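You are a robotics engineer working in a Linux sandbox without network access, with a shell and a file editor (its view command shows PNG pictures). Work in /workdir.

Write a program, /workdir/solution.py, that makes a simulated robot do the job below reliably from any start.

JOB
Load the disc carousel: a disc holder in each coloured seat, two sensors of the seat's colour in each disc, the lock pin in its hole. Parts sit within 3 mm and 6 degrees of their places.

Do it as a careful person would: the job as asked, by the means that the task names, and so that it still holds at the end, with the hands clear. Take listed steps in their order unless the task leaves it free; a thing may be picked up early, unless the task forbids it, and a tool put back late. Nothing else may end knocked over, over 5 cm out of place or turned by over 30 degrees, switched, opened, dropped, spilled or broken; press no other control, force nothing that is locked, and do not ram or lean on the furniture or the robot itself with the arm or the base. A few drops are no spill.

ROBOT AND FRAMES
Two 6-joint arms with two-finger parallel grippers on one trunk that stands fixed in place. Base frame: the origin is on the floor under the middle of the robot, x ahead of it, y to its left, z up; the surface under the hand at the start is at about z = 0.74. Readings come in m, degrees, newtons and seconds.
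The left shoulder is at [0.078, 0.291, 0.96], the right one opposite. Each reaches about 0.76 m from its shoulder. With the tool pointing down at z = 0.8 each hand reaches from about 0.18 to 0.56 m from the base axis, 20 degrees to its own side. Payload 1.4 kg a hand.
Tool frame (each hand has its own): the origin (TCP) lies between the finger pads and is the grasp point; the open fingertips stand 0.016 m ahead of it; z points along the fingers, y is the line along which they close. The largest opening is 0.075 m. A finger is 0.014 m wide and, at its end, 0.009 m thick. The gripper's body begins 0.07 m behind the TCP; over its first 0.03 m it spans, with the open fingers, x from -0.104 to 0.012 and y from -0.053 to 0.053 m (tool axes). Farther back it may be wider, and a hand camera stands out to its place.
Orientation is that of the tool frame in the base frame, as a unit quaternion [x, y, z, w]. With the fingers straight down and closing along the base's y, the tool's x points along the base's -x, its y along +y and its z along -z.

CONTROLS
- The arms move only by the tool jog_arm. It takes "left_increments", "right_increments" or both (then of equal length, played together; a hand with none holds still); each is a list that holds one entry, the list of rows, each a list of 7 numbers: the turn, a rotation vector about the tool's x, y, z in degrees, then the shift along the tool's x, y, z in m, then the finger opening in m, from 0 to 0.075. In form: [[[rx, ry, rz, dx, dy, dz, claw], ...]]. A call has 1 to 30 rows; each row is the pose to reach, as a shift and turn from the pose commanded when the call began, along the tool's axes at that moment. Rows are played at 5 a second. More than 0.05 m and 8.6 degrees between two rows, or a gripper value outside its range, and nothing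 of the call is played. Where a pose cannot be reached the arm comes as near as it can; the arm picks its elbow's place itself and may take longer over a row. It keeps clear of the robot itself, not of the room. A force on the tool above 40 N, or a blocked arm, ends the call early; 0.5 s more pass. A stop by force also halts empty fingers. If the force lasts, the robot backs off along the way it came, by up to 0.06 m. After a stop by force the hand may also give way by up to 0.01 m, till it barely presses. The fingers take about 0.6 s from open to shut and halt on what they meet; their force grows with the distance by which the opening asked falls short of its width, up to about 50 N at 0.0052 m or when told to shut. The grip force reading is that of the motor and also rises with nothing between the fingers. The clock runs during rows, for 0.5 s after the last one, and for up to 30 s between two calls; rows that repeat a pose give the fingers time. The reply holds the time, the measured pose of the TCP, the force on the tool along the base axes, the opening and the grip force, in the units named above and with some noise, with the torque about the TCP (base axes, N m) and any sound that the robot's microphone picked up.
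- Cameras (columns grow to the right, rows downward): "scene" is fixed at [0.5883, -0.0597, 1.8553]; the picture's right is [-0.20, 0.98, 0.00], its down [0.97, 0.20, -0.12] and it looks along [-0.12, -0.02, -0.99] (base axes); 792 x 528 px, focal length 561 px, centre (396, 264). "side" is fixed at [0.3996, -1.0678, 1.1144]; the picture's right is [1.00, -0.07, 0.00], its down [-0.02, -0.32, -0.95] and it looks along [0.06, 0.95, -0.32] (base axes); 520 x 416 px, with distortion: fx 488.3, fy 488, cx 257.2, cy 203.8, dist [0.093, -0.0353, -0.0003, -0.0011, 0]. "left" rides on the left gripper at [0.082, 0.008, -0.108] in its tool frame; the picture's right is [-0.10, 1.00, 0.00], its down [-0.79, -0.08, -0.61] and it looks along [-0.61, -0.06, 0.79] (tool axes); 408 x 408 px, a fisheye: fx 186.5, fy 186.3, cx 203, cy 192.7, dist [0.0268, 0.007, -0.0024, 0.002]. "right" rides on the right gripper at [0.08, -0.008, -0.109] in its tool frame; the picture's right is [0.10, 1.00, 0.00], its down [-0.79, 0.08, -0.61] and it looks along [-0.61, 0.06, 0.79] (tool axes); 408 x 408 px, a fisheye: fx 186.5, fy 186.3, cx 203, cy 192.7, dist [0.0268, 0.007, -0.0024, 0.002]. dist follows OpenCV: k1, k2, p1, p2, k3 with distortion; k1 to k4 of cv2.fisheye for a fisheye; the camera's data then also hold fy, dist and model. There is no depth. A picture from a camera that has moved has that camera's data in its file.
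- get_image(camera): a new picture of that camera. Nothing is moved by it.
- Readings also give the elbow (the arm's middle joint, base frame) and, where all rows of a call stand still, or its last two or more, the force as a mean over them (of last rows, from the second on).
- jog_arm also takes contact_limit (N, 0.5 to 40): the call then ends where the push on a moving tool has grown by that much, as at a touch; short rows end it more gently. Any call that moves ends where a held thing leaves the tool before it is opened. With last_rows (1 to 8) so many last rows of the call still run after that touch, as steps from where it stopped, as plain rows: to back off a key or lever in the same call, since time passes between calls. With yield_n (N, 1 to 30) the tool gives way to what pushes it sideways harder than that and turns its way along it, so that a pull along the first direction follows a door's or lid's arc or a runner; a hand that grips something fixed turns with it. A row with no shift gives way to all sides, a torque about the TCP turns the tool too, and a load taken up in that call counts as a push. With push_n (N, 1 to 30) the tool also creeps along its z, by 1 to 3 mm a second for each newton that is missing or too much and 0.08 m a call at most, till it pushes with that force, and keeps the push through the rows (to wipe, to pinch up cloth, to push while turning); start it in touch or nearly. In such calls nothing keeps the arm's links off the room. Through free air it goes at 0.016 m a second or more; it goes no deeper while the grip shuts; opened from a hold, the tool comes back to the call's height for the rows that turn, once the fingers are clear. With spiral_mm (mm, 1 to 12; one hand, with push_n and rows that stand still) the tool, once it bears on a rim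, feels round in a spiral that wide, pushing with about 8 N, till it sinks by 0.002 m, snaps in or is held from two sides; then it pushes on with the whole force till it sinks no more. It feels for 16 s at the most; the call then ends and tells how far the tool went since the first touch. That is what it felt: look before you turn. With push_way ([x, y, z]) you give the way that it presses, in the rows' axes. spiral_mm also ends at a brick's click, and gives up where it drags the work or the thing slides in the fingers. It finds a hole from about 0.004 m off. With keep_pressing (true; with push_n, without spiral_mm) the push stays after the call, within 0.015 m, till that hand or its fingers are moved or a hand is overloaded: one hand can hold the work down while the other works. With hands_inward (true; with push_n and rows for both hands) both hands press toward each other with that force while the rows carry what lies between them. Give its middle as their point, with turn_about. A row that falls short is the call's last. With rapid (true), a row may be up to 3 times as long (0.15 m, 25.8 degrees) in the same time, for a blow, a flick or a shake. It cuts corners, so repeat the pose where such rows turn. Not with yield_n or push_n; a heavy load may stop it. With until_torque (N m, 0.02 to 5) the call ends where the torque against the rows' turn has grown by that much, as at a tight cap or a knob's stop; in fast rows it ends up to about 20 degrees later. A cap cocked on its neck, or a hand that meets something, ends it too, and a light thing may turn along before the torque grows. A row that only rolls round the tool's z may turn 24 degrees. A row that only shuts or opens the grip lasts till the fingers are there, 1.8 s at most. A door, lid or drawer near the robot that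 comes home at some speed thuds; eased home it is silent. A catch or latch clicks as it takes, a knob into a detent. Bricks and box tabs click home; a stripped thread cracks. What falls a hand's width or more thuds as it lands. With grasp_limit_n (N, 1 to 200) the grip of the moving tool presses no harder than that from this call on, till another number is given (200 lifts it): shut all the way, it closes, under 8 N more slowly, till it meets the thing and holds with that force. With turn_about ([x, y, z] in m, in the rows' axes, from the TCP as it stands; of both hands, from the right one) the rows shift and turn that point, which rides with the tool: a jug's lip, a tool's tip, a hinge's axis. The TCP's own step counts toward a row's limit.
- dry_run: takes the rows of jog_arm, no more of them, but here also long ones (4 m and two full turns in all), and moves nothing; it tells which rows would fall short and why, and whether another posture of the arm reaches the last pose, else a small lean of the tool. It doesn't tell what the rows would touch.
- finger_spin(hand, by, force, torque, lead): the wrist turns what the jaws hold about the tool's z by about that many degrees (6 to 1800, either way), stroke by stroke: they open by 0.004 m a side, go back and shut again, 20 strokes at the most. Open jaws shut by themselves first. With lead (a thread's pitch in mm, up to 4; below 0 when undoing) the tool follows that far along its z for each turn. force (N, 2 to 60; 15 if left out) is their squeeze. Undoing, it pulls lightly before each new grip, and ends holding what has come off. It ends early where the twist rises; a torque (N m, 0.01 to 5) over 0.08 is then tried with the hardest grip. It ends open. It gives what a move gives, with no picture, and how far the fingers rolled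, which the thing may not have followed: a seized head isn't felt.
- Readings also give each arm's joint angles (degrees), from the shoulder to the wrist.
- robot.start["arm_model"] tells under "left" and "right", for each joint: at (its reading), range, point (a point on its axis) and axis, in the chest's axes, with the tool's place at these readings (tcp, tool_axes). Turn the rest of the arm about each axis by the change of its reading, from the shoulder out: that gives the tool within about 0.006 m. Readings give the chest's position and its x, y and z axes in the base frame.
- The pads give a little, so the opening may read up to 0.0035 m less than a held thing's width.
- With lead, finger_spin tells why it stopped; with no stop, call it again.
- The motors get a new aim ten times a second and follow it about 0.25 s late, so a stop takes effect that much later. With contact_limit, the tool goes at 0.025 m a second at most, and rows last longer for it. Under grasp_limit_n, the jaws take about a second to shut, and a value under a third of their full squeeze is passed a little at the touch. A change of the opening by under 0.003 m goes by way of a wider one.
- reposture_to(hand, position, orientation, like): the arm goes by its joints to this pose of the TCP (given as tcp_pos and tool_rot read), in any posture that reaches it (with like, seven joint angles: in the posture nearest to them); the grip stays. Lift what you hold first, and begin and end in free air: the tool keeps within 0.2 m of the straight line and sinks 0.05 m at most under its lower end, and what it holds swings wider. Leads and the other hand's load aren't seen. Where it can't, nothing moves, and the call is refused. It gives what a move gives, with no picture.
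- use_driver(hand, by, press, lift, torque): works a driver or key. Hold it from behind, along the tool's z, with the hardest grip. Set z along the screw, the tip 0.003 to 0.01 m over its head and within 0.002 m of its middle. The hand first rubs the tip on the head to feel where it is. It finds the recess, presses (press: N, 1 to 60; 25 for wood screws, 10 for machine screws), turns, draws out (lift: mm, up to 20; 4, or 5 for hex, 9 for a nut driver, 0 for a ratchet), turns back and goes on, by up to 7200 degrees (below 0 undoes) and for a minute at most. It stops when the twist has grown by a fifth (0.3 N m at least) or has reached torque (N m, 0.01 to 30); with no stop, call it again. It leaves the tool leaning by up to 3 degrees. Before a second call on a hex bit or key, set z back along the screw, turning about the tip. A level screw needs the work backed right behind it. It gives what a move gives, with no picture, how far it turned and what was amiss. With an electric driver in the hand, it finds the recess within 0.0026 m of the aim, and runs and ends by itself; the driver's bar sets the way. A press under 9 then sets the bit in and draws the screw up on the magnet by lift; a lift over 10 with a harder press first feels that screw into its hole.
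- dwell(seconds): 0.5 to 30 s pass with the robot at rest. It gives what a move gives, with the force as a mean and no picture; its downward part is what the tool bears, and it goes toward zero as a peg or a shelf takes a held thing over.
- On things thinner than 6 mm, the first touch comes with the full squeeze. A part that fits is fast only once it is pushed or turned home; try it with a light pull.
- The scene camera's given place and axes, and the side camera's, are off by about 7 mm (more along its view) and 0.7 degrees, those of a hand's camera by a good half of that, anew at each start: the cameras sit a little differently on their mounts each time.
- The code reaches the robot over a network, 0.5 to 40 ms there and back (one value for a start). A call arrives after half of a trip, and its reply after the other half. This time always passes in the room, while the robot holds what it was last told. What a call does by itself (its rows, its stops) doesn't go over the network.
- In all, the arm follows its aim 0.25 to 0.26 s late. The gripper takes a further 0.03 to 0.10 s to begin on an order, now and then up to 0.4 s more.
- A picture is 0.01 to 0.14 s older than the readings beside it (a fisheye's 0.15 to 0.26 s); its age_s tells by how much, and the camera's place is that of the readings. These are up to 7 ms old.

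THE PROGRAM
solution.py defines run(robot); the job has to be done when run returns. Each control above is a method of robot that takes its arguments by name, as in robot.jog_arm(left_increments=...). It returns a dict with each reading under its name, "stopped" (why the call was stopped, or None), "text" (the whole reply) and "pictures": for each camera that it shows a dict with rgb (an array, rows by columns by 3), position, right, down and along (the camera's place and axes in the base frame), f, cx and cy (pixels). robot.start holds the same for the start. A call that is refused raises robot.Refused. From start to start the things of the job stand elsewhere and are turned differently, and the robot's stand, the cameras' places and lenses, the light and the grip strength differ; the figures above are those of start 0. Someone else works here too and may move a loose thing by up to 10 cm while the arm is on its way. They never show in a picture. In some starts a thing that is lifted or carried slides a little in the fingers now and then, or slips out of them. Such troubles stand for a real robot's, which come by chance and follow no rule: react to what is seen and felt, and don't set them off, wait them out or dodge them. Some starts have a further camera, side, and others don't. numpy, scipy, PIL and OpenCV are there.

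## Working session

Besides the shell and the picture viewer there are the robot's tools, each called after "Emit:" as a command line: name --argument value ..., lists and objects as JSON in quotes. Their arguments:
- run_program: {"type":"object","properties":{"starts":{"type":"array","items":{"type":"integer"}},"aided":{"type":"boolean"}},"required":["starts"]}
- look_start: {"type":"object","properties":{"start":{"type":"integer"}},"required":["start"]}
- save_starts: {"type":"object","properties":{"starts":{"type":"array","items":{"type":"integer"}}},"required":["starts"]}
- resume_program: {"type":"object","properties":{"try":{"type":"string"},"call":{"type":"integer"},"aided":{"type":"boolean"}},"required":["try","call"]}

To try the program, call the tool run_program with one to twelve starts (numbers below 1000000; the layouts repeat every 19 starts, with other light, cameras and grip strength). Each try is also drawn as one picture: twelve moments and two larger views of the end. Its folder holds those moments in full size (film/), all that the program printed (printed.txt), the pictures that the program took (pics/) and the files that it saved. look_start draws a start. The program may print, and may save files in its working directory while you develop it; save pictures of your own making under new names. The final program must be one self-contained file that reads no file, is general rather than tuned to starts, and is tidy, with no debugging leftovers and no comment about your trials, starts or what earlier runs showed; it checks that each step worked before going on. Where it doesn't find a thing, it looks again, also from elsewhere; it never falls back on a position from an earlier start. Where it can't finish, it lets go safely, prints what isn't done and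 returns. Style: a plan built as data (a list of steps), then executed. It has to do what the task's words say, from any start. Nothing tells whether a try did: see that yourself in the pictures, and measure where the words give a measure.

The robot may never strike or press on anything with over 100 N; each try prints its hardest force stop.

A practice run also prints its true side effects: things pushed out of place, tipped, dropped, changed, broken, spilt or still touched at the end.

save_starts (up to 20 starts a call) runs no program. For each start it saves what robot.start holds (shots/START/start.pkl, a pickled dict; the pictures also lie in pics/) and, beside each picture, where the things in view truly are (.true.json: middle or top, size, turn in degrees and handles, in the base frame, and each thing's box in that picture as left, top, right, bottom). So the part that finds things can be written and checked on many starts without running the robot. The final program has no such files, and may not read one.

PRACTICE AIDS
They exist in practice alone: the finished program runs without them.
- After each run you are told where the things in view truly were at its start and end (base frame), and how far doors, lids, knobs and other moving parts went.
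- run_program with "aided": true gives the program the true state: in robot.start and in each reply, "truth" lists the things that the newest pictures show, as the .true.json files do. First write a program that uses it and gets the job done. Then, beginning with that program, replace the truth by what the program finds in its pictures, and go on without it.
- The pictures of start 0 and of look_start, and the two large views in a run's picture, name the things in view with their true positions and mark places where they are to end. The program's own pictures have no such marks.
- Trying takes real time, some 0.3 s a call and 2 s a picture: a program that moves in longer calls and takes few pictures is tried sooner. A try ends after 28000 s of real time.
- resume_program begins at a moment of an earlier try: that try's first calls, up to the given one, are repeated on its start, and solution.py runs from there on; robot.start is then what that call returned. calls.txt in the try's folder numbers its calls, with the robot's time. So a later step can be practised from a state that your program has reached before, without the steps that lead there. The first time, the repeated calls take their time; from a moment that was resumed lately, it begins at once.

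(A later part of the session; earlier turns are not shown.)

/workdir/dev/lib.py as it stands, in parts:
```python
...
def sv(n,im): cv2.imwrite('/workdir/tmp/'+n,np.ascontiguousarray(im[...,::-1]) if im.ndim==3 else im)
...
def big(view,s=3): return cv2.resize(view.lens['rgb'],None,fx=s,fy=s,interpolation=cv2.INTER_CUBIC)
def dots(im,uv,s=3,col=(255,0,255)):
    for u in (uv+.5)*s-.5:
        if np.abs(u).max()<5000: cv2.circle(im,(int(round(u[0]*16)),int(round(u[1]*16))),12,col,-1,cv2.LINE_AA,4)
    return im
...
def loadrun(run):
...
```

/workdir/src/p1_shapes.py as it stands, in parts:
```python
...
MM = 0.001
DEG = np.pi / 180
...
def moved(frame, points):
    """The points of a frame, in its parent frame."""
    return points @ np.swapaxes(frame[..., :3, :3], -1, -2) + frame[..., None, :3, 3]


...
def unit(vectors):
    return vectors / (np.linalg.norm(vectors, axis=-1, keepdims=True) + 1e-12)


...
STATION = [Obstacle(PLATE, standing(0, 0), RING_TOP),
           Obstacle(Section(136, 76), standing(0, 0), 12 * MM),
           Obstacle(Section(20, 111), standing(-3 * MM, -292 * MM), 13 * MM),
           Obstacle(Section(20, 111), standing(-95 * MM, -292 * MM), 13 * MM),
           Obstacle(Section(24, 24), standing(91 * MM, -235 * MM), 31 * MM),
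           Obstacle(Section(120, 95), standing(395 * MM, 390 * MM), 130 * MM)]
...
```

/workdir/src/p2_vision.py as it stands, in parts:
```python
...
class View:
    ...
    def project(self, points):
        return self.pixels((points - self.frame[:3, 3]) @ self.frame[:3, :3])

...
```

```bash
cd /workdir; export OMP_NUM_THREADS=1 OPENBLAS_NUM_THREADS=1
python3 - <<'E'
import sys;sys.path.insert(0,'dev')
from lib import *
LOG,NOTES,V=loadrun('011_2');LOG1,N1,V1=loadrun('011_1')
ims=[]
for v,h in ((V[24],70),(V[26],70),(V[94],70),(V[366],70),(V[117],70),(V1[31],70)):
    im=big(v,4)
    a=np.arange(0,360,3)*DEG
    for r,z,col in ((136,47.7,(255,0,255)),(136,40,(0,255,0))):
        dots(im,v.project(np.c_[r*np.cos(a),r*np.sin(a),z+0*a]*MM),4,col)
    for sec,fr,top in STATION[1:5]: dots(im,v.project(moved(fr,np.c_[sec.points,np.full(144,top)])),4,(255,255,0))
    d=unit(v.frame[:2,3])*0.136
    c=np.clip(v.project(np.array([[d[0],d[1],0.04]]))[0],h,408-h).astype(int)*4
    ims.append(im[c[1]-4*h:c[1]+4*h,c[0]-4*h:c[0]+4*h])
sv('a.png',np.vstack([np.hstack(ims[:3]),np.hstack(ims[3:])]))
E
```

```text
Traceback (most recent call last):
  File "<stdin>", line 5, in <module>
KeyError: 31
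```

View /workdir/tmp/a.png

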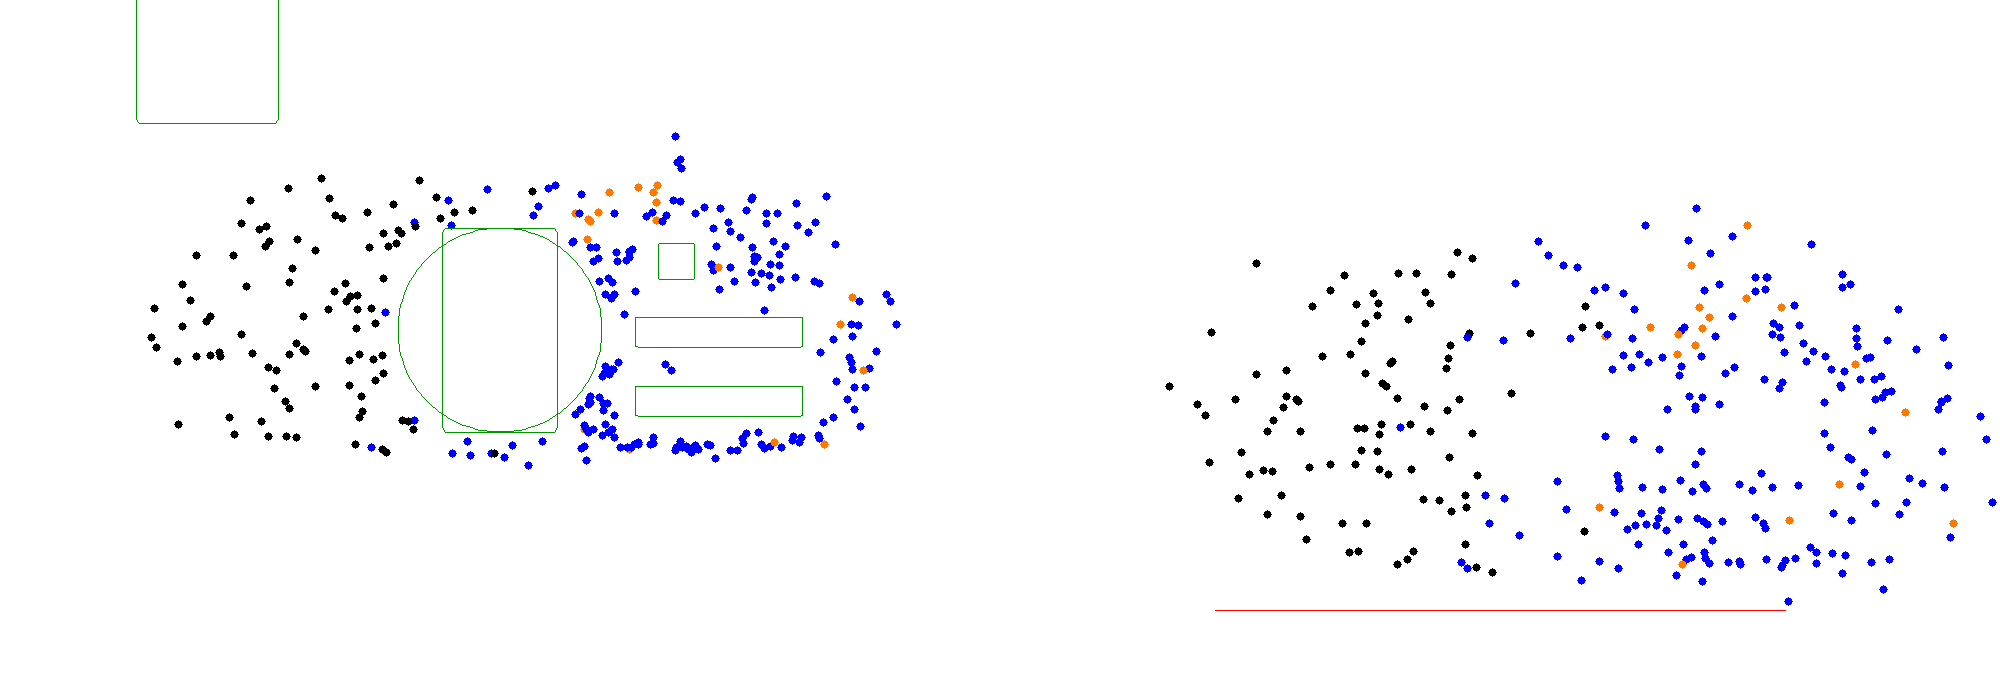

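```bash
cd /workdir; export OMP_NUM_THREADS=1 OPENBLAS_NUM_THREADS=1
python3 - <<'E'
import sys;sys.path.insert(0,'dev')
from lib import *
LOG,NOTES,V=loadrun('011_2')
ims=[]
for v,h in ((V[24],65),(V[26],65),(V[94],65),(V[366],65),(V[119],65),(V[28],65)):
    im=big(v,4)
    a=np.arange(0,360,3)*DEG
    for r,z,col in ((136,47.7,(255,0,255)),(136,38,(0,255,0))):
        dots(im,v.project(np.c_[r*np.cos(a),r*np.sin(a),z+0*a]*MM),4,col)
    for sec,fr,top in STATION[1:5]: dots(im,v.project(moved(fr,np.c_[sec.points,np.full(144,top)])),4,(255,255,0))
    d=unit(v.frame[:2,3])*0.136
    c=np.clip(v.project(np.array([[d[0],d[1],0.04]]))[0],h,408-h).astype(int)*4
    ims.append(im[c[1]-4*h:c[1]+4*h,c[0]-4*h:c[0]+4*h])
sv('a.png',np.vstack([np.hstack(ims[:3]),np.hstack(ims[3:])]))
E
```

```text
(no output)
```

View /workdir/tmp/a.png

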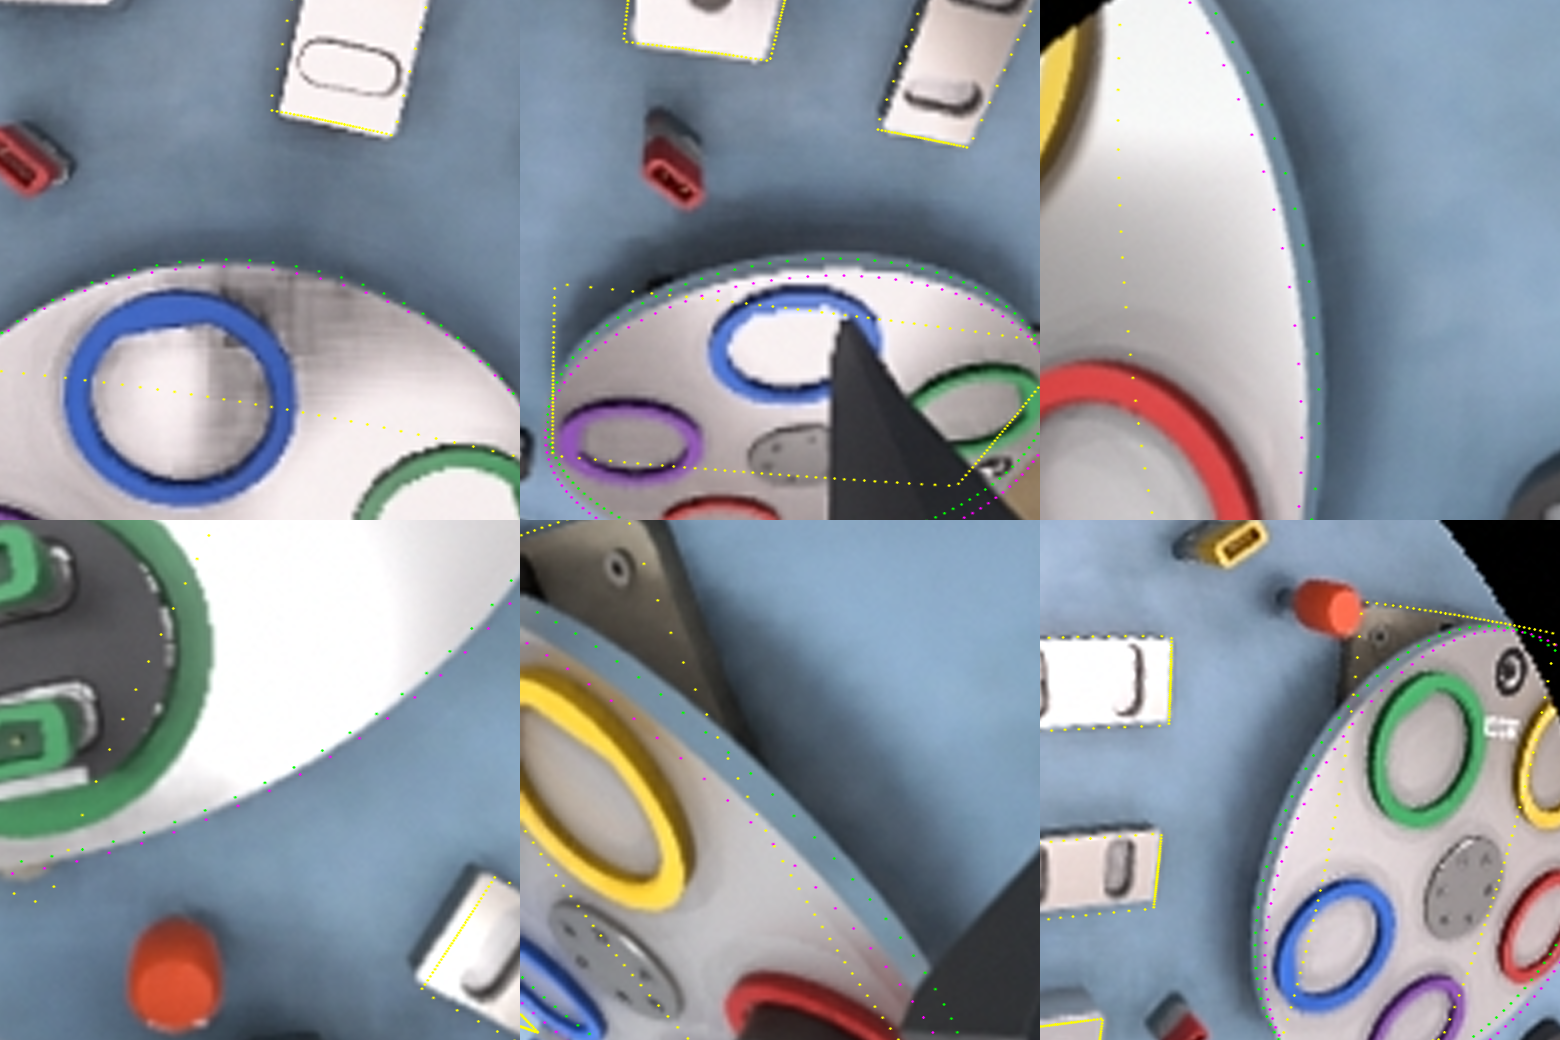

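```bash
cd /workdir; ls src dev; wc src/*; cat src/p1*.py
```

```text
dev:
base1.py
build.sh
cal0.py
cal1.py
cal2.py
cam0.py
col0.py
crop0.py
e5.py
e6.py
e7.py
e8.py
ed.py
exp2.py
exp3.py
fing0.py
fr0.py
g1.py
geo0.py
kin0.py
lay.py
lay0.py
lib.py
m1.py
m2.py
s1.py
s2.py
s3.py
s4.py
s5.py
s6.py
s7.py
s8.py
short.py
t0.py
t1.py
t2.py
t3.py
t4.py
t5.py
t6.py
u1.py
u2.py
v.py
wrap.py

src:
p1_shapes.py
p2_vision.py
p3_arm.py
p4_plan.py
p5_job.py
  213  1121  8403 src/p1_shapes.py
  390  2392 19195 src/p2_vision.py
  352  2259 19453 src/p3_arm.py
  170  1179  9029 src/p4_plan.py
  173  1001  8479 src/p5_job.py
 1298  7952 64559 total
"""Load the disc carousel: five disc holders, two sensors in each, then the lock pin.

All work is done in the carousel's frame: origin on the table under its axle, x towards
the purple seat, z up. Lengths are in metres. The motors' readings are some degrees off,
so each arm is calibrated on the coloured seats, and every grasp and every insertion is
aimed with the hand's camera.
"""
from collections import namedtuple
from dataclasses import dataclass

import cv2
import numpy as np
from scipy import ndimage
from scipy.spatial.transform import Rotation

MM = 0.001
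DEG = np.pi / 180
X, Y, Z = np.eye(3)


class Trouble(Exception):
    """A step did not work."""


# ---------------------------------------------------------------- poses

def turn(axis, angle):
    """Rotation matrices about one unit axis."""
    x, y, z = axis
    cross = np.array([[0, -z, y], [z, 0, -x], [-y, x, 0]])
    angle = np.asarray(angle, float)[..., None, None]
    return np.eye(3) + np.sin(angle) * cross + (1 - np.cos(angle)) * (cross @ cross)


def pose(rotation=np.eye(3), position=(0, 0, 0)):
    position = np.asarray(position, float)
    frames = np.zeros(np.broadcast_shapes(rotation.shape[:-2], position.shape[:-1]) + (4, 4))
    frames[..., :3, :3], frames[..., :3, 3], frames[..., 3, 3] = rotation, position, 1
    return frames


def inverse(frame):
    return np.linalg.inv(frame)


def moved(frame, points):
    """The points of a frame, in its parent frame."""
    return points @ np.swapaxes(frame[..., :3, :3], -1, -2) + frame[..., None, :3, 3]


def lifted(frame, height):
    return pose(position=height * Z) @ frame


def standing(x, y, z=0.0, yaw=0.0):
    return pose(turn(Z, yaw), (x, y, z))


def yaw_of(frame):
    return np.arctan2(frame[1, 0], frame[0, 0])


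def nudge(steps):
    """The frames of (shift, rotation vector) six-vectors."""
    steps = np.asarray(steps, float)
    rotation = Rotation.from_rotvec(steps[..., 3:].reshape(-1, 3)).as_matrix()
    return pose(rotation.reshape(steps.shape[:-1] + (3, 3)), steps[..., :3])


def steps_of(frames):
    """The inverse of nudge."""
    vectors = Rotation.from_matrix(frames[..., :3, :3].reshape(-1, 3, 3)).as_rotvec()
    return np.concatenate([frames[..., :3, 3], vectors.reshape(frames.shape[:-2] + (3,))], -1)


def pointing(heading, tilt):
    """Tool axes with the fingers down, tilted towards a heading; they close across it."""
    return turn(Z, heading) @ turn(Y, -np.asarray(tilt)) @ np.diag([-1.0, 1.0, -1.0])


def unit(vectors):
    return vectors / (np.linalg.norm(vectors, axis=-1, keepdims=True) + 1e-12)


# ---------------------------------------------------------------- shapes

class Section:
    """A convex cross-section: a box with round corners, cut off at x = flat (all in mm)."""

    def __init__(self, half_x, half_y, corner=0.0, flat=np.inf):
        self.half, self.corner, self.flat = np.array([half_x, half_y]) * MM, corner * MM, flat * MM
        angles = (np.arange(144) + 0.5) * 2.5 * DEG
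        points = 1.5 * self.half * np.c_[np.cos(angles), np.sin(angles)]
        for _ in range(2):
            slopes = [self.gap(points + step) - self.gap(points - step) for step in np.eye(2) * 1e-5]
            self.normals = unit(np.stack(slopes, -1))
            for _ in range(30):
                points = points * (1 - self.gap(points) / self.half.max() / 1.5)[:, None]
        self.points = points

    def gap(self, points):
        """The distance of points from the section; below zero inside it."""
        beyond = np.abs(points[..., :2]) - self.half + self.corner
        u, v = beyond[..., 0], beyond[..., 1]
        box = np.hypot(np.maximum(u, 0), np.maximum(v, 0)) + np.minimum(np.maximum(u, v), 0)
        return np.maximum(box - self.corner, points[..., 0] - self.flat)

    def prism(self, low, high):
        return np.vstack([np.c_[self.points[::4], np.full(36, z)] for z in (low, high)])


def circle(radius, flat=np.inf):
    return Section(radius, radius, radius, flat)


TABLE_HEIGHT = 0.74
PLATE, PLATE_TOP = circle(136), 47.7 * MM
RING, SEAT, SEAT_FLOOR, RING_TOP = circle(37.3), circle(30.1, flat=26.6), 46 * MM, 50 * MM
SEATS = {colour: standing(0, 0, SEAT_FLOOR, 72 * DEG * index) @ standing(92 * MM, 0)
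         for index, colour in enumerate(("purple", "red", "yellow", "green", "blue"))}
DISC, DISC_HEIGHT = circle(29, flat=25), 20 * MM
MARK, MARK_PLACE = Section(1.65, 11), 23.4 * MM
SLOT, SLOT_DEPTH = Section(6.5, 15, 5), 9 * MM
SLOTS = {"inner": standing(-13 * MM, 0, DISC_HEIGHT - SLOT_DEPTH),
         "outer": standing(13 * MM, 0, DISC_HEIGHT - SLOT_DEPTH)}
PIN_SHAFT = circle(4.5)
LOCK_DEPTH = 25.7 * MM
LOCK = standing(-116 * MM, 0, PLATE_TOP - LOCK_DEPTH)

# A kind of part: its bulk, the piece of it that is told by colour, and where it is gripped.
Kind = namedtuple("Kind", "name bulk height head head_low grip_height")
DISC_KIND = Kind("disc holder", DISC, DISC_HEIGHT, DISC, 0.0, 16 * MM)
SENSOR_KIND = Kind("sensor", Section(5.5, 14, 3), 36 * MM, Section(5.5, 12.5, 2), 22 * MM, 26 * MM)
PIN_KIND = Kind("lock pin", circle(11.5), 46 * MM, circle(11), 26 * MM, 37 * MM)

# The parts by colour: kind, number, paint, and hue and saturation against the table's colour.
Sort = namedtuple("Sort", "kind count paint hue saturation")
SORTS = {"black": Sort(DISC_KIND, 5, None, None, None),
         "green": Sort(SENSOR_KIND, 2, (55, 150, 75), 125, 0.55),
         "blue": Sort(SENSOR_KIND, 2, (55, 105, 205), -138, 0.55),
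         "purple": Sort(SENSOR_KIND, 2, (150, 70, 180), -59, 0.40),
         "red": Sort(SENSOR_KIND, 2, (210, 55, 55), 3, 0.95),
         "yellow": Sort(SENSOR_KIND, 2, (235, 180, 45), 36, 0.80),
         "orange": Sort(PIN_KIND, 1, (230, 80, 35), 11, 1.2)}

# Upright prisms that the hands keep clear of: the carousel with its foot, racks and bin.
Obstacle = namedtuple("Obstacle", "section frame top")
STATION = [Obstacle(PLATE, standing(0, 0), RING_TOP),
           Obstacle(Section(136, 76), standing(0, 0), 12 * MM),
           Obstacle(Section(20, 111), standing(-3 * MM, -292 * MM), 13 * MM),
           Obstacle(Section(20, 111), standing(-95 * MM, -292 * MM), 13 * MM),
           Obstacle(Section(24, 24), standing(91 * MM, -235 * MM), 31 * MM),
           Obstacle(Section(120, 95), standing(395 * MM, 390 * MM), 130 * MM)]
# The robot's own shoulder plate, in the base frame, with the room that the robot keeps round it.
TRUNK = Obstacle(Section(160, 390), standing(10 * MM, 0), 0.885)

# A finger's sections along the tool's z: z, near edge, far edge, thickness.
FINGER = MM * np.array([[17, 6.1, -6.2, 2.4], [8, 6.5, -14.2, 3.7], [0, 6.4, -20.3, 5.1],
                        [-10, 6.4, -26.5, 7.0], [-20, 7.1, -32.8, 10.3], [-32, 6.9, -40.7, 15.4],
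                        [-44, 7.3, -49.9, 20.1], [-50, 12, -90, 23], [-70, 12, -90, 23]])
PAD = 10 * MM * Z
WIDEST = 75 * MM


def finger_at(heights):
    return [np.interp(-heights, -FINGER[:, 0], column) for column in FINGER[:, 1:].T]


def finger_points(opening, heights, across):
    """Points of both fingers, by finger and height."""
    near, far, thickness = finger_at(heights)
    x = near[:, None] + (far - near)[:, None] * np.linspace(0, 1, across)
    faces = [np.stack(np.broadcast_arrays(x, y, heights[:, None]), -1)
             for y in (opening / 2, opening / 2 + thickness[:, None])]
    finger = np.concatenate(faces, 1)
    return np.stack([finger, finger * (1, -1, 1)])


def box_points(low, high, counts):
    axes = [np.linspace(*span) for span in zip(low, high, counts)]
    return MM * np.stack(np.meshgrid(*axes), -1).reshape(-1, 3)


BODY = box_points((-104, -53, -70), (12, 53, -100), (7, 7, 2))
CAMERA_BOX = box_points((-13, -13, -26), (13, 13, 1), (3, 3, 2))


def hand_points(opening, mount):
    heights = MM * np.array([17, 12, 6, 0, -8, -16, -25, -35, -44, -50])
    return np.vstack([finger_points(opening, heights, 4).reshape(-1, 3), BODY, moved(mount, CAMERA_BOX)])


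@dataclass(eq=False)
class Part:
    colour: str
    frame: np.ndarray
    grain: float = np.inf
    match: float = 0.0
    view: object = None
    failures: tuple = ()

    @property
    def kind(self):
        return SORTS[self.colour].kind

    @property
    def obstacle(self):
        return Obstacle(self.kind.bulk, self.frame, self.frame[2, 3] + self.kind.height)

    def distance(self, other):
        return np.linalg.norm(self.frame[:2, 3] - other.frame[:2, 3])
```

```bash
cd /workdir; cat src/p2*.py
```

```text
# ---------------------------------------------------------------- pictures

def camera_pose(picture):
    axes = np.c_[picture["right"], picture["down"], picture["along"]]
    return pose(Rotation.from_matrix(axes).as_matrix(), picture["position"])


class View:
    """A picture, its camera's pose, and which of its pixels are hidden."""

    def __init__(self, picture, frame):
        self.lens, self.frame = picture, frame
        self.rgb = picture["rgb"].astype(np.float32)
        self.hidden = np.zeros(self.rgb.shape[:2], np.uint8)
        if picture.get("model") == "fisheye":
            rows, columns = np.indices(self.hidden.shape)
            self.hidden[np.hypot(columns - picture["cx"], rows - picture["cy"]) > 1.16 * picture["f"]] = 1

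    def pixels(self, points):
        """Where points given in the camera's frame show."""
        lens, across, depth = self.lens, points[..., :2], points[..., 2:]
        focal = np.array([lens["f"], lens.get("fy", lens["f"])])
        centre = np.array([lens["cx"], lens["cy"]])
        if lens.get("model") != "fisheye":
            return focal * across / np.maximum(depth, MM) + centre - 0.5
        radius = np.hypot(across[..., :1], across[..., 1:]) + 1e-12
        angle = np.minimum(np.arctan2(radius, depth), 1.6)
        return focal * across / radius * angle * np.polyval([*lens["dist"][::-1], 1], angle ** 2) + centre

    def project(self, points):
        return self.pixels((points - self.frame[:3, 3]) @ self.frame[:3, :3])

    def cover(self, solids):
        """A mask of the pixels of convex solids, each given by its corners."""
        mask = np.zeros_like(self.hidden)
        for corners in solids:
            outline = cv2.convexHull(np.rint(self.project(corners) * 16).astype(np.int32))
            cv2.fillConvexPoly(mask, outline, 1, shift=4)
        return mask

    def sample(self, pixels, hidden):
        """The colours at pixels, and whether they are in sight."""
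        pixels = pixels.astype(np.float32)
        colours = cv2.remap(self.rgb, pixels, None, cv2.INTER_CUBIC)
        return colours, cv2.remap(hidden, pixels, None, cv2.INTER_NEAREST, borderValue=1) == 0

    def plan(self, low, high, height, step):
        """A level plane's grid points and their pixels; rows run along x."""
        x, y = [np.arange(a, b, step) for a, b in zip(low, high)]
        grid = np.stack(np.broadcast_arrays(x[:, None], y[None, :], height), -1)
        return grid, self.project(grid)


def hand_solids(tool, opening):
    fingers = finger_points(opening, FINGER[:, 0], 2)
    pieces = [finger[k:k + 2].reshape(-1, 3) for finger in fingers for k in range(len(FINGER) - 1)]
    return [moved(tool, piece) for piece in pieces + [BODY]]


def solid_of(part):
    return moved(part.frame, part.kind.bulk.prism(0, part.kind.height))


# ---------------------------------------------------------------- edges

# An edge is a row: point, direction along it, direction outward, and the tint that fades outward.
BRIGHT = np.ones(3) / np.sqrt(3)


def tint_of(colour):
    paint = SORTS[colour].paint
    return -BRIGHT if paint is None else unit(paint - np.mean(paint))


def edge_rows(points, along, outward, tint):
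    return np.stack(np.broadcast_arrays(points, along, outward, tint), 1)


def level_edges(points, heights, normals, tint):
    outward = np.c_[normals, np.zeros(len(normals))]
    return edge_rows(np.c_[points, heights], np.cross(Z, outward), outward, tint)


def moved_edges(frame, edges):
    edges = edges.copy()
    edges[:, :3] = edges[:, :3] @ frame[:3, :3].T
    edges[:, 0] += frame[:3, 3]
    return edges


def solid_edges(section, low, high, eye, tint):
    """The outline of a prism as it is seen from a point above it."""
    facing = ((eye[:2] - section.points) * section.normals).sum(1) > 0
    edges = [level_edges(section.points, np.where(facing, low, high), section.normals, tint)[::3]]
    heights = np.arange(low + 2 * MM, high - 1.5 * MM, 2.5 * MM)
    for index in np.flatnonzero(facing != np.roll(facing, 1)):
        points = np.c_[np.tile(section.points[index], (len(heights), 1)), heights]
        side = unit(np.cross(np.r_[eye[:2] - section.points[index], 0], Z))
        edges.append(edge_rows(points, Z, side * np.sign(side[:2] @ section.points[index]), tint))
    return np.concatenate(edges)


def pocket_edges(section, low, high, eye, tint):
    """The outline of what is seen of a pocket's floor; the tint is the floor's."""
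    near = ((eye[:2] - section.points) * section.normals).sum(1) > 0
    own, other = np.where(near, high, low), np.where(near, low, high)
    through = eye[:2] + (section.points - eye[:2]) * ((eye[2] - other) / (eye[2] - own))[:, None]
    seen = section.gap(through) < -np.where(near, 0.1, 0.05) * (high - low)
    return level_edges(section.points, own, section.normals, tint)[::3][seen[::3]]


def seat_edges(eye):
    edges = []
    for colour, seat in SEATS.items():
        local, top = moved(inverse(seat), eye[None])[0], RING_TOP - SEAT_FLOOR
        ring = solid_edges(RING, PLATE_TOP - SEAT_FLOOR, top, local, tint_of(colour))
        floor = pocket_edges(SEAT, 0, top, local, -tint_of(colour))
        edges.append(moved_edges(seat, np.concatenate([ring, floor])))
    return np.concatenate(edges)


def part_edges(colour, eye, seated=False):
    """The edges of a part in its own frame, for an eye given in that frame."""
    kind = SORTS[colour].kind
    edges = solid_edges(kind.head, kind.head_low, kind.height, eye, tint_of(colour))
    if kind is not DISC_KIND:
        return edges
    x, y, z = edges[:, 0].T
    marked = (x > DISC.flat - MM) & (np.abs(y) < 12.5 * MM) & (z > 0)
    edges = [edges[~marked & ~(seated & (z < 6 * MM))]]
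    mark = solid_edges(MARK, kind.height, kind.height, eye, BRIGHT)
    edges.append(moved_edges(standing(MARK_PLACE, 0), mark[mark[:, 2, 0] < 0.5]))
    for slot in SLOTS.values():
        local = moved(inverse(slot), eye[None])[0]
        edges.append(moved_edges(slot, pocket_edges(SLOT, 0, SLOT_DEPTH, local, BRIGHT))[::2])
    return np.concatenate(edges)


def finger_edges(opening):
    """The outline of the fingers as the hand's camera sees it, in the tool frame."""
    heights = np.arange(13, -42, -2.5) * MM
    near, far, thickness = finger_at(heights)
    outer = np.c_[near, opening / 2 + thickness, heights]
    inner = np.c_[far, np.full(len(far), opening / 2), heights][heights > -28 * MM]
    tip = np.array([[near[0], opening / 2 + 1.2 * MM, FINGER[0, 0]]])
    edges = np.concatenate([edge_rows(outer, np.gradient(outer, axis=0), Y, -BRIGHT),
                            edge_rows(inner, np.gradient(inner, axis=0), -Y, -BRIGHT),
                            edge_rows(tip, Y, Z, -BRIGHT)])
    mirrored = edges.copy()
    mirrored[:, :3, 1] *= -1
    return np.concatenate([edges, mirrored])


def trace(view, hidden, frame, edges, reach):
    """Look across each edge, up to reach pixels, for the fall of its tint.

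    The frame is the edges' in the camera's. Gives the edges' points that were found,
    the pixels and normals at which they were, and how many edges were in sight.
    """
    points = moved(frame, edges[:, 0])
    start = view.pixels(points)
    along, outward = [view.pixels(points + 1e-5 * unit(edges[:, k]) @ frame[:3, :3].T) - start
                      for k in (1, 2)]
    normals = unit(along[:, ::-1] * (1, -1))
    normals *= np.sign((normals * outward).sum(1, keepdims=True))
    offsets = np.arange(-reach - 2, reach + 2.01, 0.25)
    colours, seen = view.sample(start[:, None] + offsets[:, None] * normals[:, None], hidden)
    tinted = (colours * edges[:, None, 3]).sum(-1)
    fall = -4 * ndimage.gaussian_filter1d(tinted, 2.5, axis=1, order=1)
    seen = ndimage.minimum_filter1d(seen.astype(np.uint8), 13, axis=1) > 0
    peaks = (fall >= np.roll(fall, 1, 1)) & (fall >= np.roll(fall, -1, 1)) & (fall > 4) & seen
    merit = np.where(peaks & (np.abs(offsets) <= reach), fall / (1 + (offsets / reach) ** 2), 0)
    found = np.flatnonzero(merit.max(1) > 0)
    best = merit[found].argmax(1)
    before, at, after = [fall[found, best + k] for k in (-1, 0, 1)]
    offset = offsets[best] + 0.125 * (before - after) / (before - 2 * at + after - 1e-9)
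    pixels = start[found] + offset[:, None] * normals[found]
    return edges[found, 0], pixels, normals[found], seen[:, len(offsets) // 2].sum()


Fit = namedtuple("Fit", "steps information matched share")


def fit_edges(sights, spread, reaches):
    """The six-vector, near zero by the given spread, that lays edges on their pictures.

    A sight is a view, its hidden pixels, a function from six-vectors to the edges' frames
    in the camera's frame, and a function from the eye's place in that frame to the edges.
    """
    spread = np.diag(spread) if np.ndim(spread) == 1 else spread
    state, probes = np.zeros(6), np.vstack([np.zeros(6), 1e-6 * np.eye(6)])
    for reach in reaches:
        traces = []
        for view, hidden, frames, edges in sights:
            frame = frames(spread @ state)
            traces.append(trace(view, hidden, frame, edges(inverse(frame)[:3, 3]), reach))
        for _ in range(3):
            misses = np.hstack([((view.pixels(moved(frames(spread @ state + probes), points))
                                  - pixels) * normals).sum(-1)
                                for (view, _, frames, _), (points, pixels, normals, _) in zip(sights, traces)])
            miss, slopes = misses[0], (misses[1:] - misses[0]) / 1e-6
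            tolerance = reach / 4
            weights = 1 / (tolerance ** 2 + miss ** 2) / 4
            information = (slopes * weights) @ slopes.T
            state = state - np.linalg.solve(spread.T @ information @ spread + np.eye(6),
                                            spread.T @ (slopes @ (weights * miss)) + state)
    matched = int((np.abs(miss) < 0.8).sum())
    return Fit(spread @ state, information, matched, matched / max(sum(t[3] for t in traces), 1))


def fit_part(view, hidden, colour, frame, spread, reaches, seated=False):
    """A part's frame fitted to its edges; the spread is along and about its own axes."""
    relative = inverse(view.frame) @ frame
    sight = (view, hidden, lambda steps: relative @ nudge(steps), lambda eye: part_edges(colour, eye, seated))
    fit = fit_edges([sight], np.array(spread), reaches)
    return frame @ nudge(fit.steps), fit


# ---------------------------------------------------------------- finding things

def peak_of(scores):
    return np.unravel_index(scores.argmax(), scores.shape)


def round_kernel(inner, outer, step):
    span = np.arange(-round(outer / step), round(outer / step) + 1) * step
    radius = np.hypot(span[:, None], span[None, :])
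    kernel = ((radius >= inner) & (radius <= outer)).astype(np.float32)
    return kernel / kernel.sum()


def find_seats(view, centre, half, yaws):
    """The carousel's frame, roughly, from where the five coloured rings show."""
    step = 3 * MM
    grid, pixels = view.plan(np.subtract(centre, half), np.add(centre, half), RING_TOP, step)
    colours, seen = view.sample(pixels, view.hidden)
    rings = {}
    for colour in SEATS:
        tinted = (colours @ tint_of(colour) * seen).astype(np.float32)
        band, inside, outside = [cv2.filter2D(tinted, -1, round_kernel(a * MM, b * MM, step))
                                 for a, b in ((29.5, 37.5), (0, 25), (40, 44))]
        rings[colour] = np.sqrt(np.maximum(band - (inside + outside) / 2, 0))
    best = (-1, None)
    for yaw in yaws:
        scores = sum(ndimage.shift(rings[colour], -(turn(Z, yaw) @ seat[:3, 3])[:2] / step, order=0)
                     for colour, seat in SEATS.items())
        if scores.max() > best[0]:
            best = (scores.max(), standing(*grid[peak_of(scores)][:2], 0, yaw))
    return best[1]


def table_colour(view, hidden):
    """The table's colour in a view."""
    _, pixels = view.plan((-0.17, -0.5), (0.2, 0.5), 0, 8 * MM)
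    colours, seen = view.sample(pixels, hidden)
    colours = colours[seen & (colours.min(-1) > 50)]
    if len(colours) < 50:
        return np.array([140.0, 160.0, 175.0])
    warmth = colours[:, 0] / colours[:, 2]
    return np.median(colours[warmth <= np.percentile(warmth, 60)], 0)


def likeness(colours, table, colour):
    """How well pixels agree with a sort of part, or with the table: from 0 to 1."""
    relative = (np.maximum(colours, 0) + 4) / (table + 4)
    red, green, blue = np.moveaxis(relative, -1, 0)
    brightness = (red + green + blue) / 3
    chroma = ((2 * red - green - blue) / np.sqrt(6) + 1j * (green - blue) / np.sqrt(2)) / brightness
    if colour in ("table", "black"):
        plain = np.clip(3 - np.abs(chroma) / 0.04, 0, 1) * np.clip((brightness - 0.4) / 0.15, 0, 1)
        dark = np.clip((0.9 - brightness) / 0.12, 0, 1) * np.clip(5 - np.abs(chroma) / 0.1, 0, 1)
        return plain if colour == "table" else dark * (1 - plain)
    sort = SORTS[colour]
    off_hue = np.abs(np.angle(chroma * np.exp(-1j * sort.hue * DEG))) / DEG
    leeway = 11 if abs(sort.hue) < 45 else 22
    return np.clip(np.abs(chroma) / sort.saturation * 4 - 1.3, 0, 1) * np.clip(2 - off_hue / leeway, 0, 1)


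def overlap(view, hidden, table, colour, frames):
    """How well a part at each of some frames explains the colours round it: from 0 to 1."""
    kind = SORTS[colour].kind
    middle = (kind.head_low + kind.height) / 2
    centre, half = frames[0][:3, 3], kind.head.half.max() + 12 * MM
    _, pixels = view.plan(centre[:2] - half, centre[:2] + half, centre[2] + middle, half / 20)
    colours, seen = view.sample(pixels, hidden)
    alike = likeness(colours, table, colour)[seen]
    scores = []
    for frame in frames:
        corners = view.project(moved(frame, kind.head.prism(kind.head_low, kind.height)))
        outline = cv2.convexHull(corners.astype(np.float32))[:, 0]
        normals = unit(np.roll(outline, -1, 0) - outline)[:, ::-1] * (1, -1)
        depth = (pixels[seen] @ normals.T - (outline * normals).sum(1)).max(1, initial=-np.inf)
        inside = np.clip(0.5 - depth, 0, 1)
        scores.append(np.minimum(inside, alike).sum() / (np.maximum(inside, alike).sum() + 1e-6))
    return np.array(scores) * min(1.0, seen.mean() / 0.6)


def mark_yaw(view, hidden, frame):
    """The yaw at which a disc's white mark and slots show best."""
    yaws = np.arange(0, 360, 4) * DEG
    mark = box_points((23, -9, 20), (24, 9, 20), (2, 7, 1))
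    beside = np.vstack([box_points((19, side * 16, 20), (21, side * 17, 20), (2, 2, 1)) for side in (-1, 1)]
                       + [box_points((-23.5, -9, 20), (-25, 9, 20), (2, 5, 1)),
                          box_points((0, -20, 20), (0, 20, 20), (1, 9, 1))])
    frames = pose(turn(Z, yaws), frame[:3, 3])
    levels = []
    for points in (mark, beside):
        colours, seen = view.sample(view.project(moved(frames, points)), hidden)
        levels.append((colours.min(-1) * seen).sum(1) / np.maximum(seen.sum(1), 4))
    return yaws[np.argmax(levels[0] - levels[1])]


def examine(view, hidden, table, colour, frame):
    """The part that stands about at a frame, fitted to its outline."""
    kind = SORTS[colour].kind
    grain = np.linalg.norm(frame[:3, 3] - view.frame[:3, 3]) / view.lens["f"]
    reach = np.clip(4 * MM / grain, 2, 6)
    if kind is DISC_KIND:
        frame = standing(*frame[:3, 3], mark_yaw(view, hidden, frame))
        frame, _ = fit_part(view, hidden, colour, frame, (4 * MM, 4 * MM, 0, 0, 0, 0), (reach, 2))
        frame = standing(*frame[:3, 3], mark_yaw(view, hidden, frame))
    elif kind is SENSOR_KIND:
        frames = [standing(*frame[:3, 3], yaw) for yaw in np.arange(0, 180, 12) * DEG]
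        frame = frames[overlap(view, hidden, table, colour, frames).argmax()]
    spread = (3 * MM, 3 * MM, 0, 0, 0, 0 if kind is PIN_KIND else 10 * DEG)
    frame, fit = fit_part(view, hidden, colour, frame, spread, (reach, 2.5, 2, 1.5))
    return Part(colour, frame, grain, overlap(view, hidden, table, colour, [frame])[0] * np.sqrt(fit.share), view)


def vanished(view, hidden, table, part):
    """Whether a view shows the bare table where a part should stand."""
    kind = part.kind
    points = moved(part.frame, kind.head.prism(kind.head_low, kind.height) * (0.6, 0.6, 1))
    colours, seen = view.sample(view.project(points)[None], hidden)
    return (likeness(colours, table, "table") * seen).mean() > 0.7


def find_parts(view, hidden, table, low, high, colours=SORTS):
    """The parts that stand on the table within a rectangle, with how well each matches."""
    step, rim = 2 * MM, 50 * MM
    plans, parts = {}, []
    for colour in colours:
        kind = SORTS[colour].kind
        if kind not in plans:
            height = (kind.head_low + kind.height) / 2
            grid, pixels = view.plan(np.subtract(low, rim), np.add(high, rim), height, step)
            shown, seen = view.sample(pixels, hidden)
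            size = kind.head.half.max()
            around = round_kernel(size + 6 * MM, size + 16 * MM, step)
            on_table = cv2.filter2D(likeness(shown, table, "table") * seen, -1, around) > 0.2
            within = ((grid[..., :2] > low) & (grid[..., :2] < high)).all(-1)
            plans[kind] = grid, shown, seen, within & on_table, size, around
        grid, shown, seen, possible, size, around = plans[kind]
        alike = likeness(shown, table, colour) * seen
        scores = cv2.filter2D(alike, -1, round_kernel(0, size, step)) - cv2.filter2D(alike, -1, around)
        scores = cv2.GaussianBlur(scores, (0, 0), 1.5) * possible
        for _ in range(SORTS[colour].count + 2):
            if scores.max() < 0.25:
                break
            centre = grid[peak_of(scores)]
            scores[np.linalg.norm(grid - centre, axis=-1) < 1.6 * size] = 0
            parts.append(examine(view, hidden, table, colour, standing(*centre[:2])))
    return parts


def find_backdrop(view):
    """Where the free table ends behind the carousel, at the instruction card: x for each y."""
    hidden = view.hidden | view.cover([PLATE.prism(0, RING_TOP)])
    grid, pixels = view.plan((0.14, -0.7), (0.5, 0.7), 0, 2 * MM)
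    colours, seen = view.sample(pixels, hidden)
    other = seen & (likeness(colours, table_colour(view, hidden), "table") < 0.5)
    other = ndimage.binary_opening(ndimage.binary_closing(other, np.ones((3, 3))), np.ones((10, 45)))
    other[-1] = True
    ends = grid[other.argmax(0), 0, 0]
    middle = np.abs(grid[0, :, 1]) < 0.35
    return grid[0, middle, 1], ndimage.minimum_filter1d(ends, 11)[middle]


def locate_carousel(picture):
    """The scene camera's view in the carousel's frame, and that frame in the base frame."""
    table = standing(0, 0, TABLE_HEIGHT)
    view = View(picture, inverse(table) @ camera_pose(picture))
    rough = find_seats(view, (0.42, 0.0), (0.36, 0.5), np.arange(-180, 180, 3) * DEG)
    relative = inverse(view.frame) @ rough
    sight = (view, view.hidden, lambda steps: relative @ nudge(steps), seat_edges)
    fit = fit_edges([sight], np.array([6 * MM, 6 * MM, 0, 0, 0, 3 * DEG]), (4, 3, 2, 2))
    view.frame = inverse(relative @ nudge(fit.steps))
    return (view, table @ rough @ nudge(fit.steps)) if fit.matched > 120 else (None, None)
```

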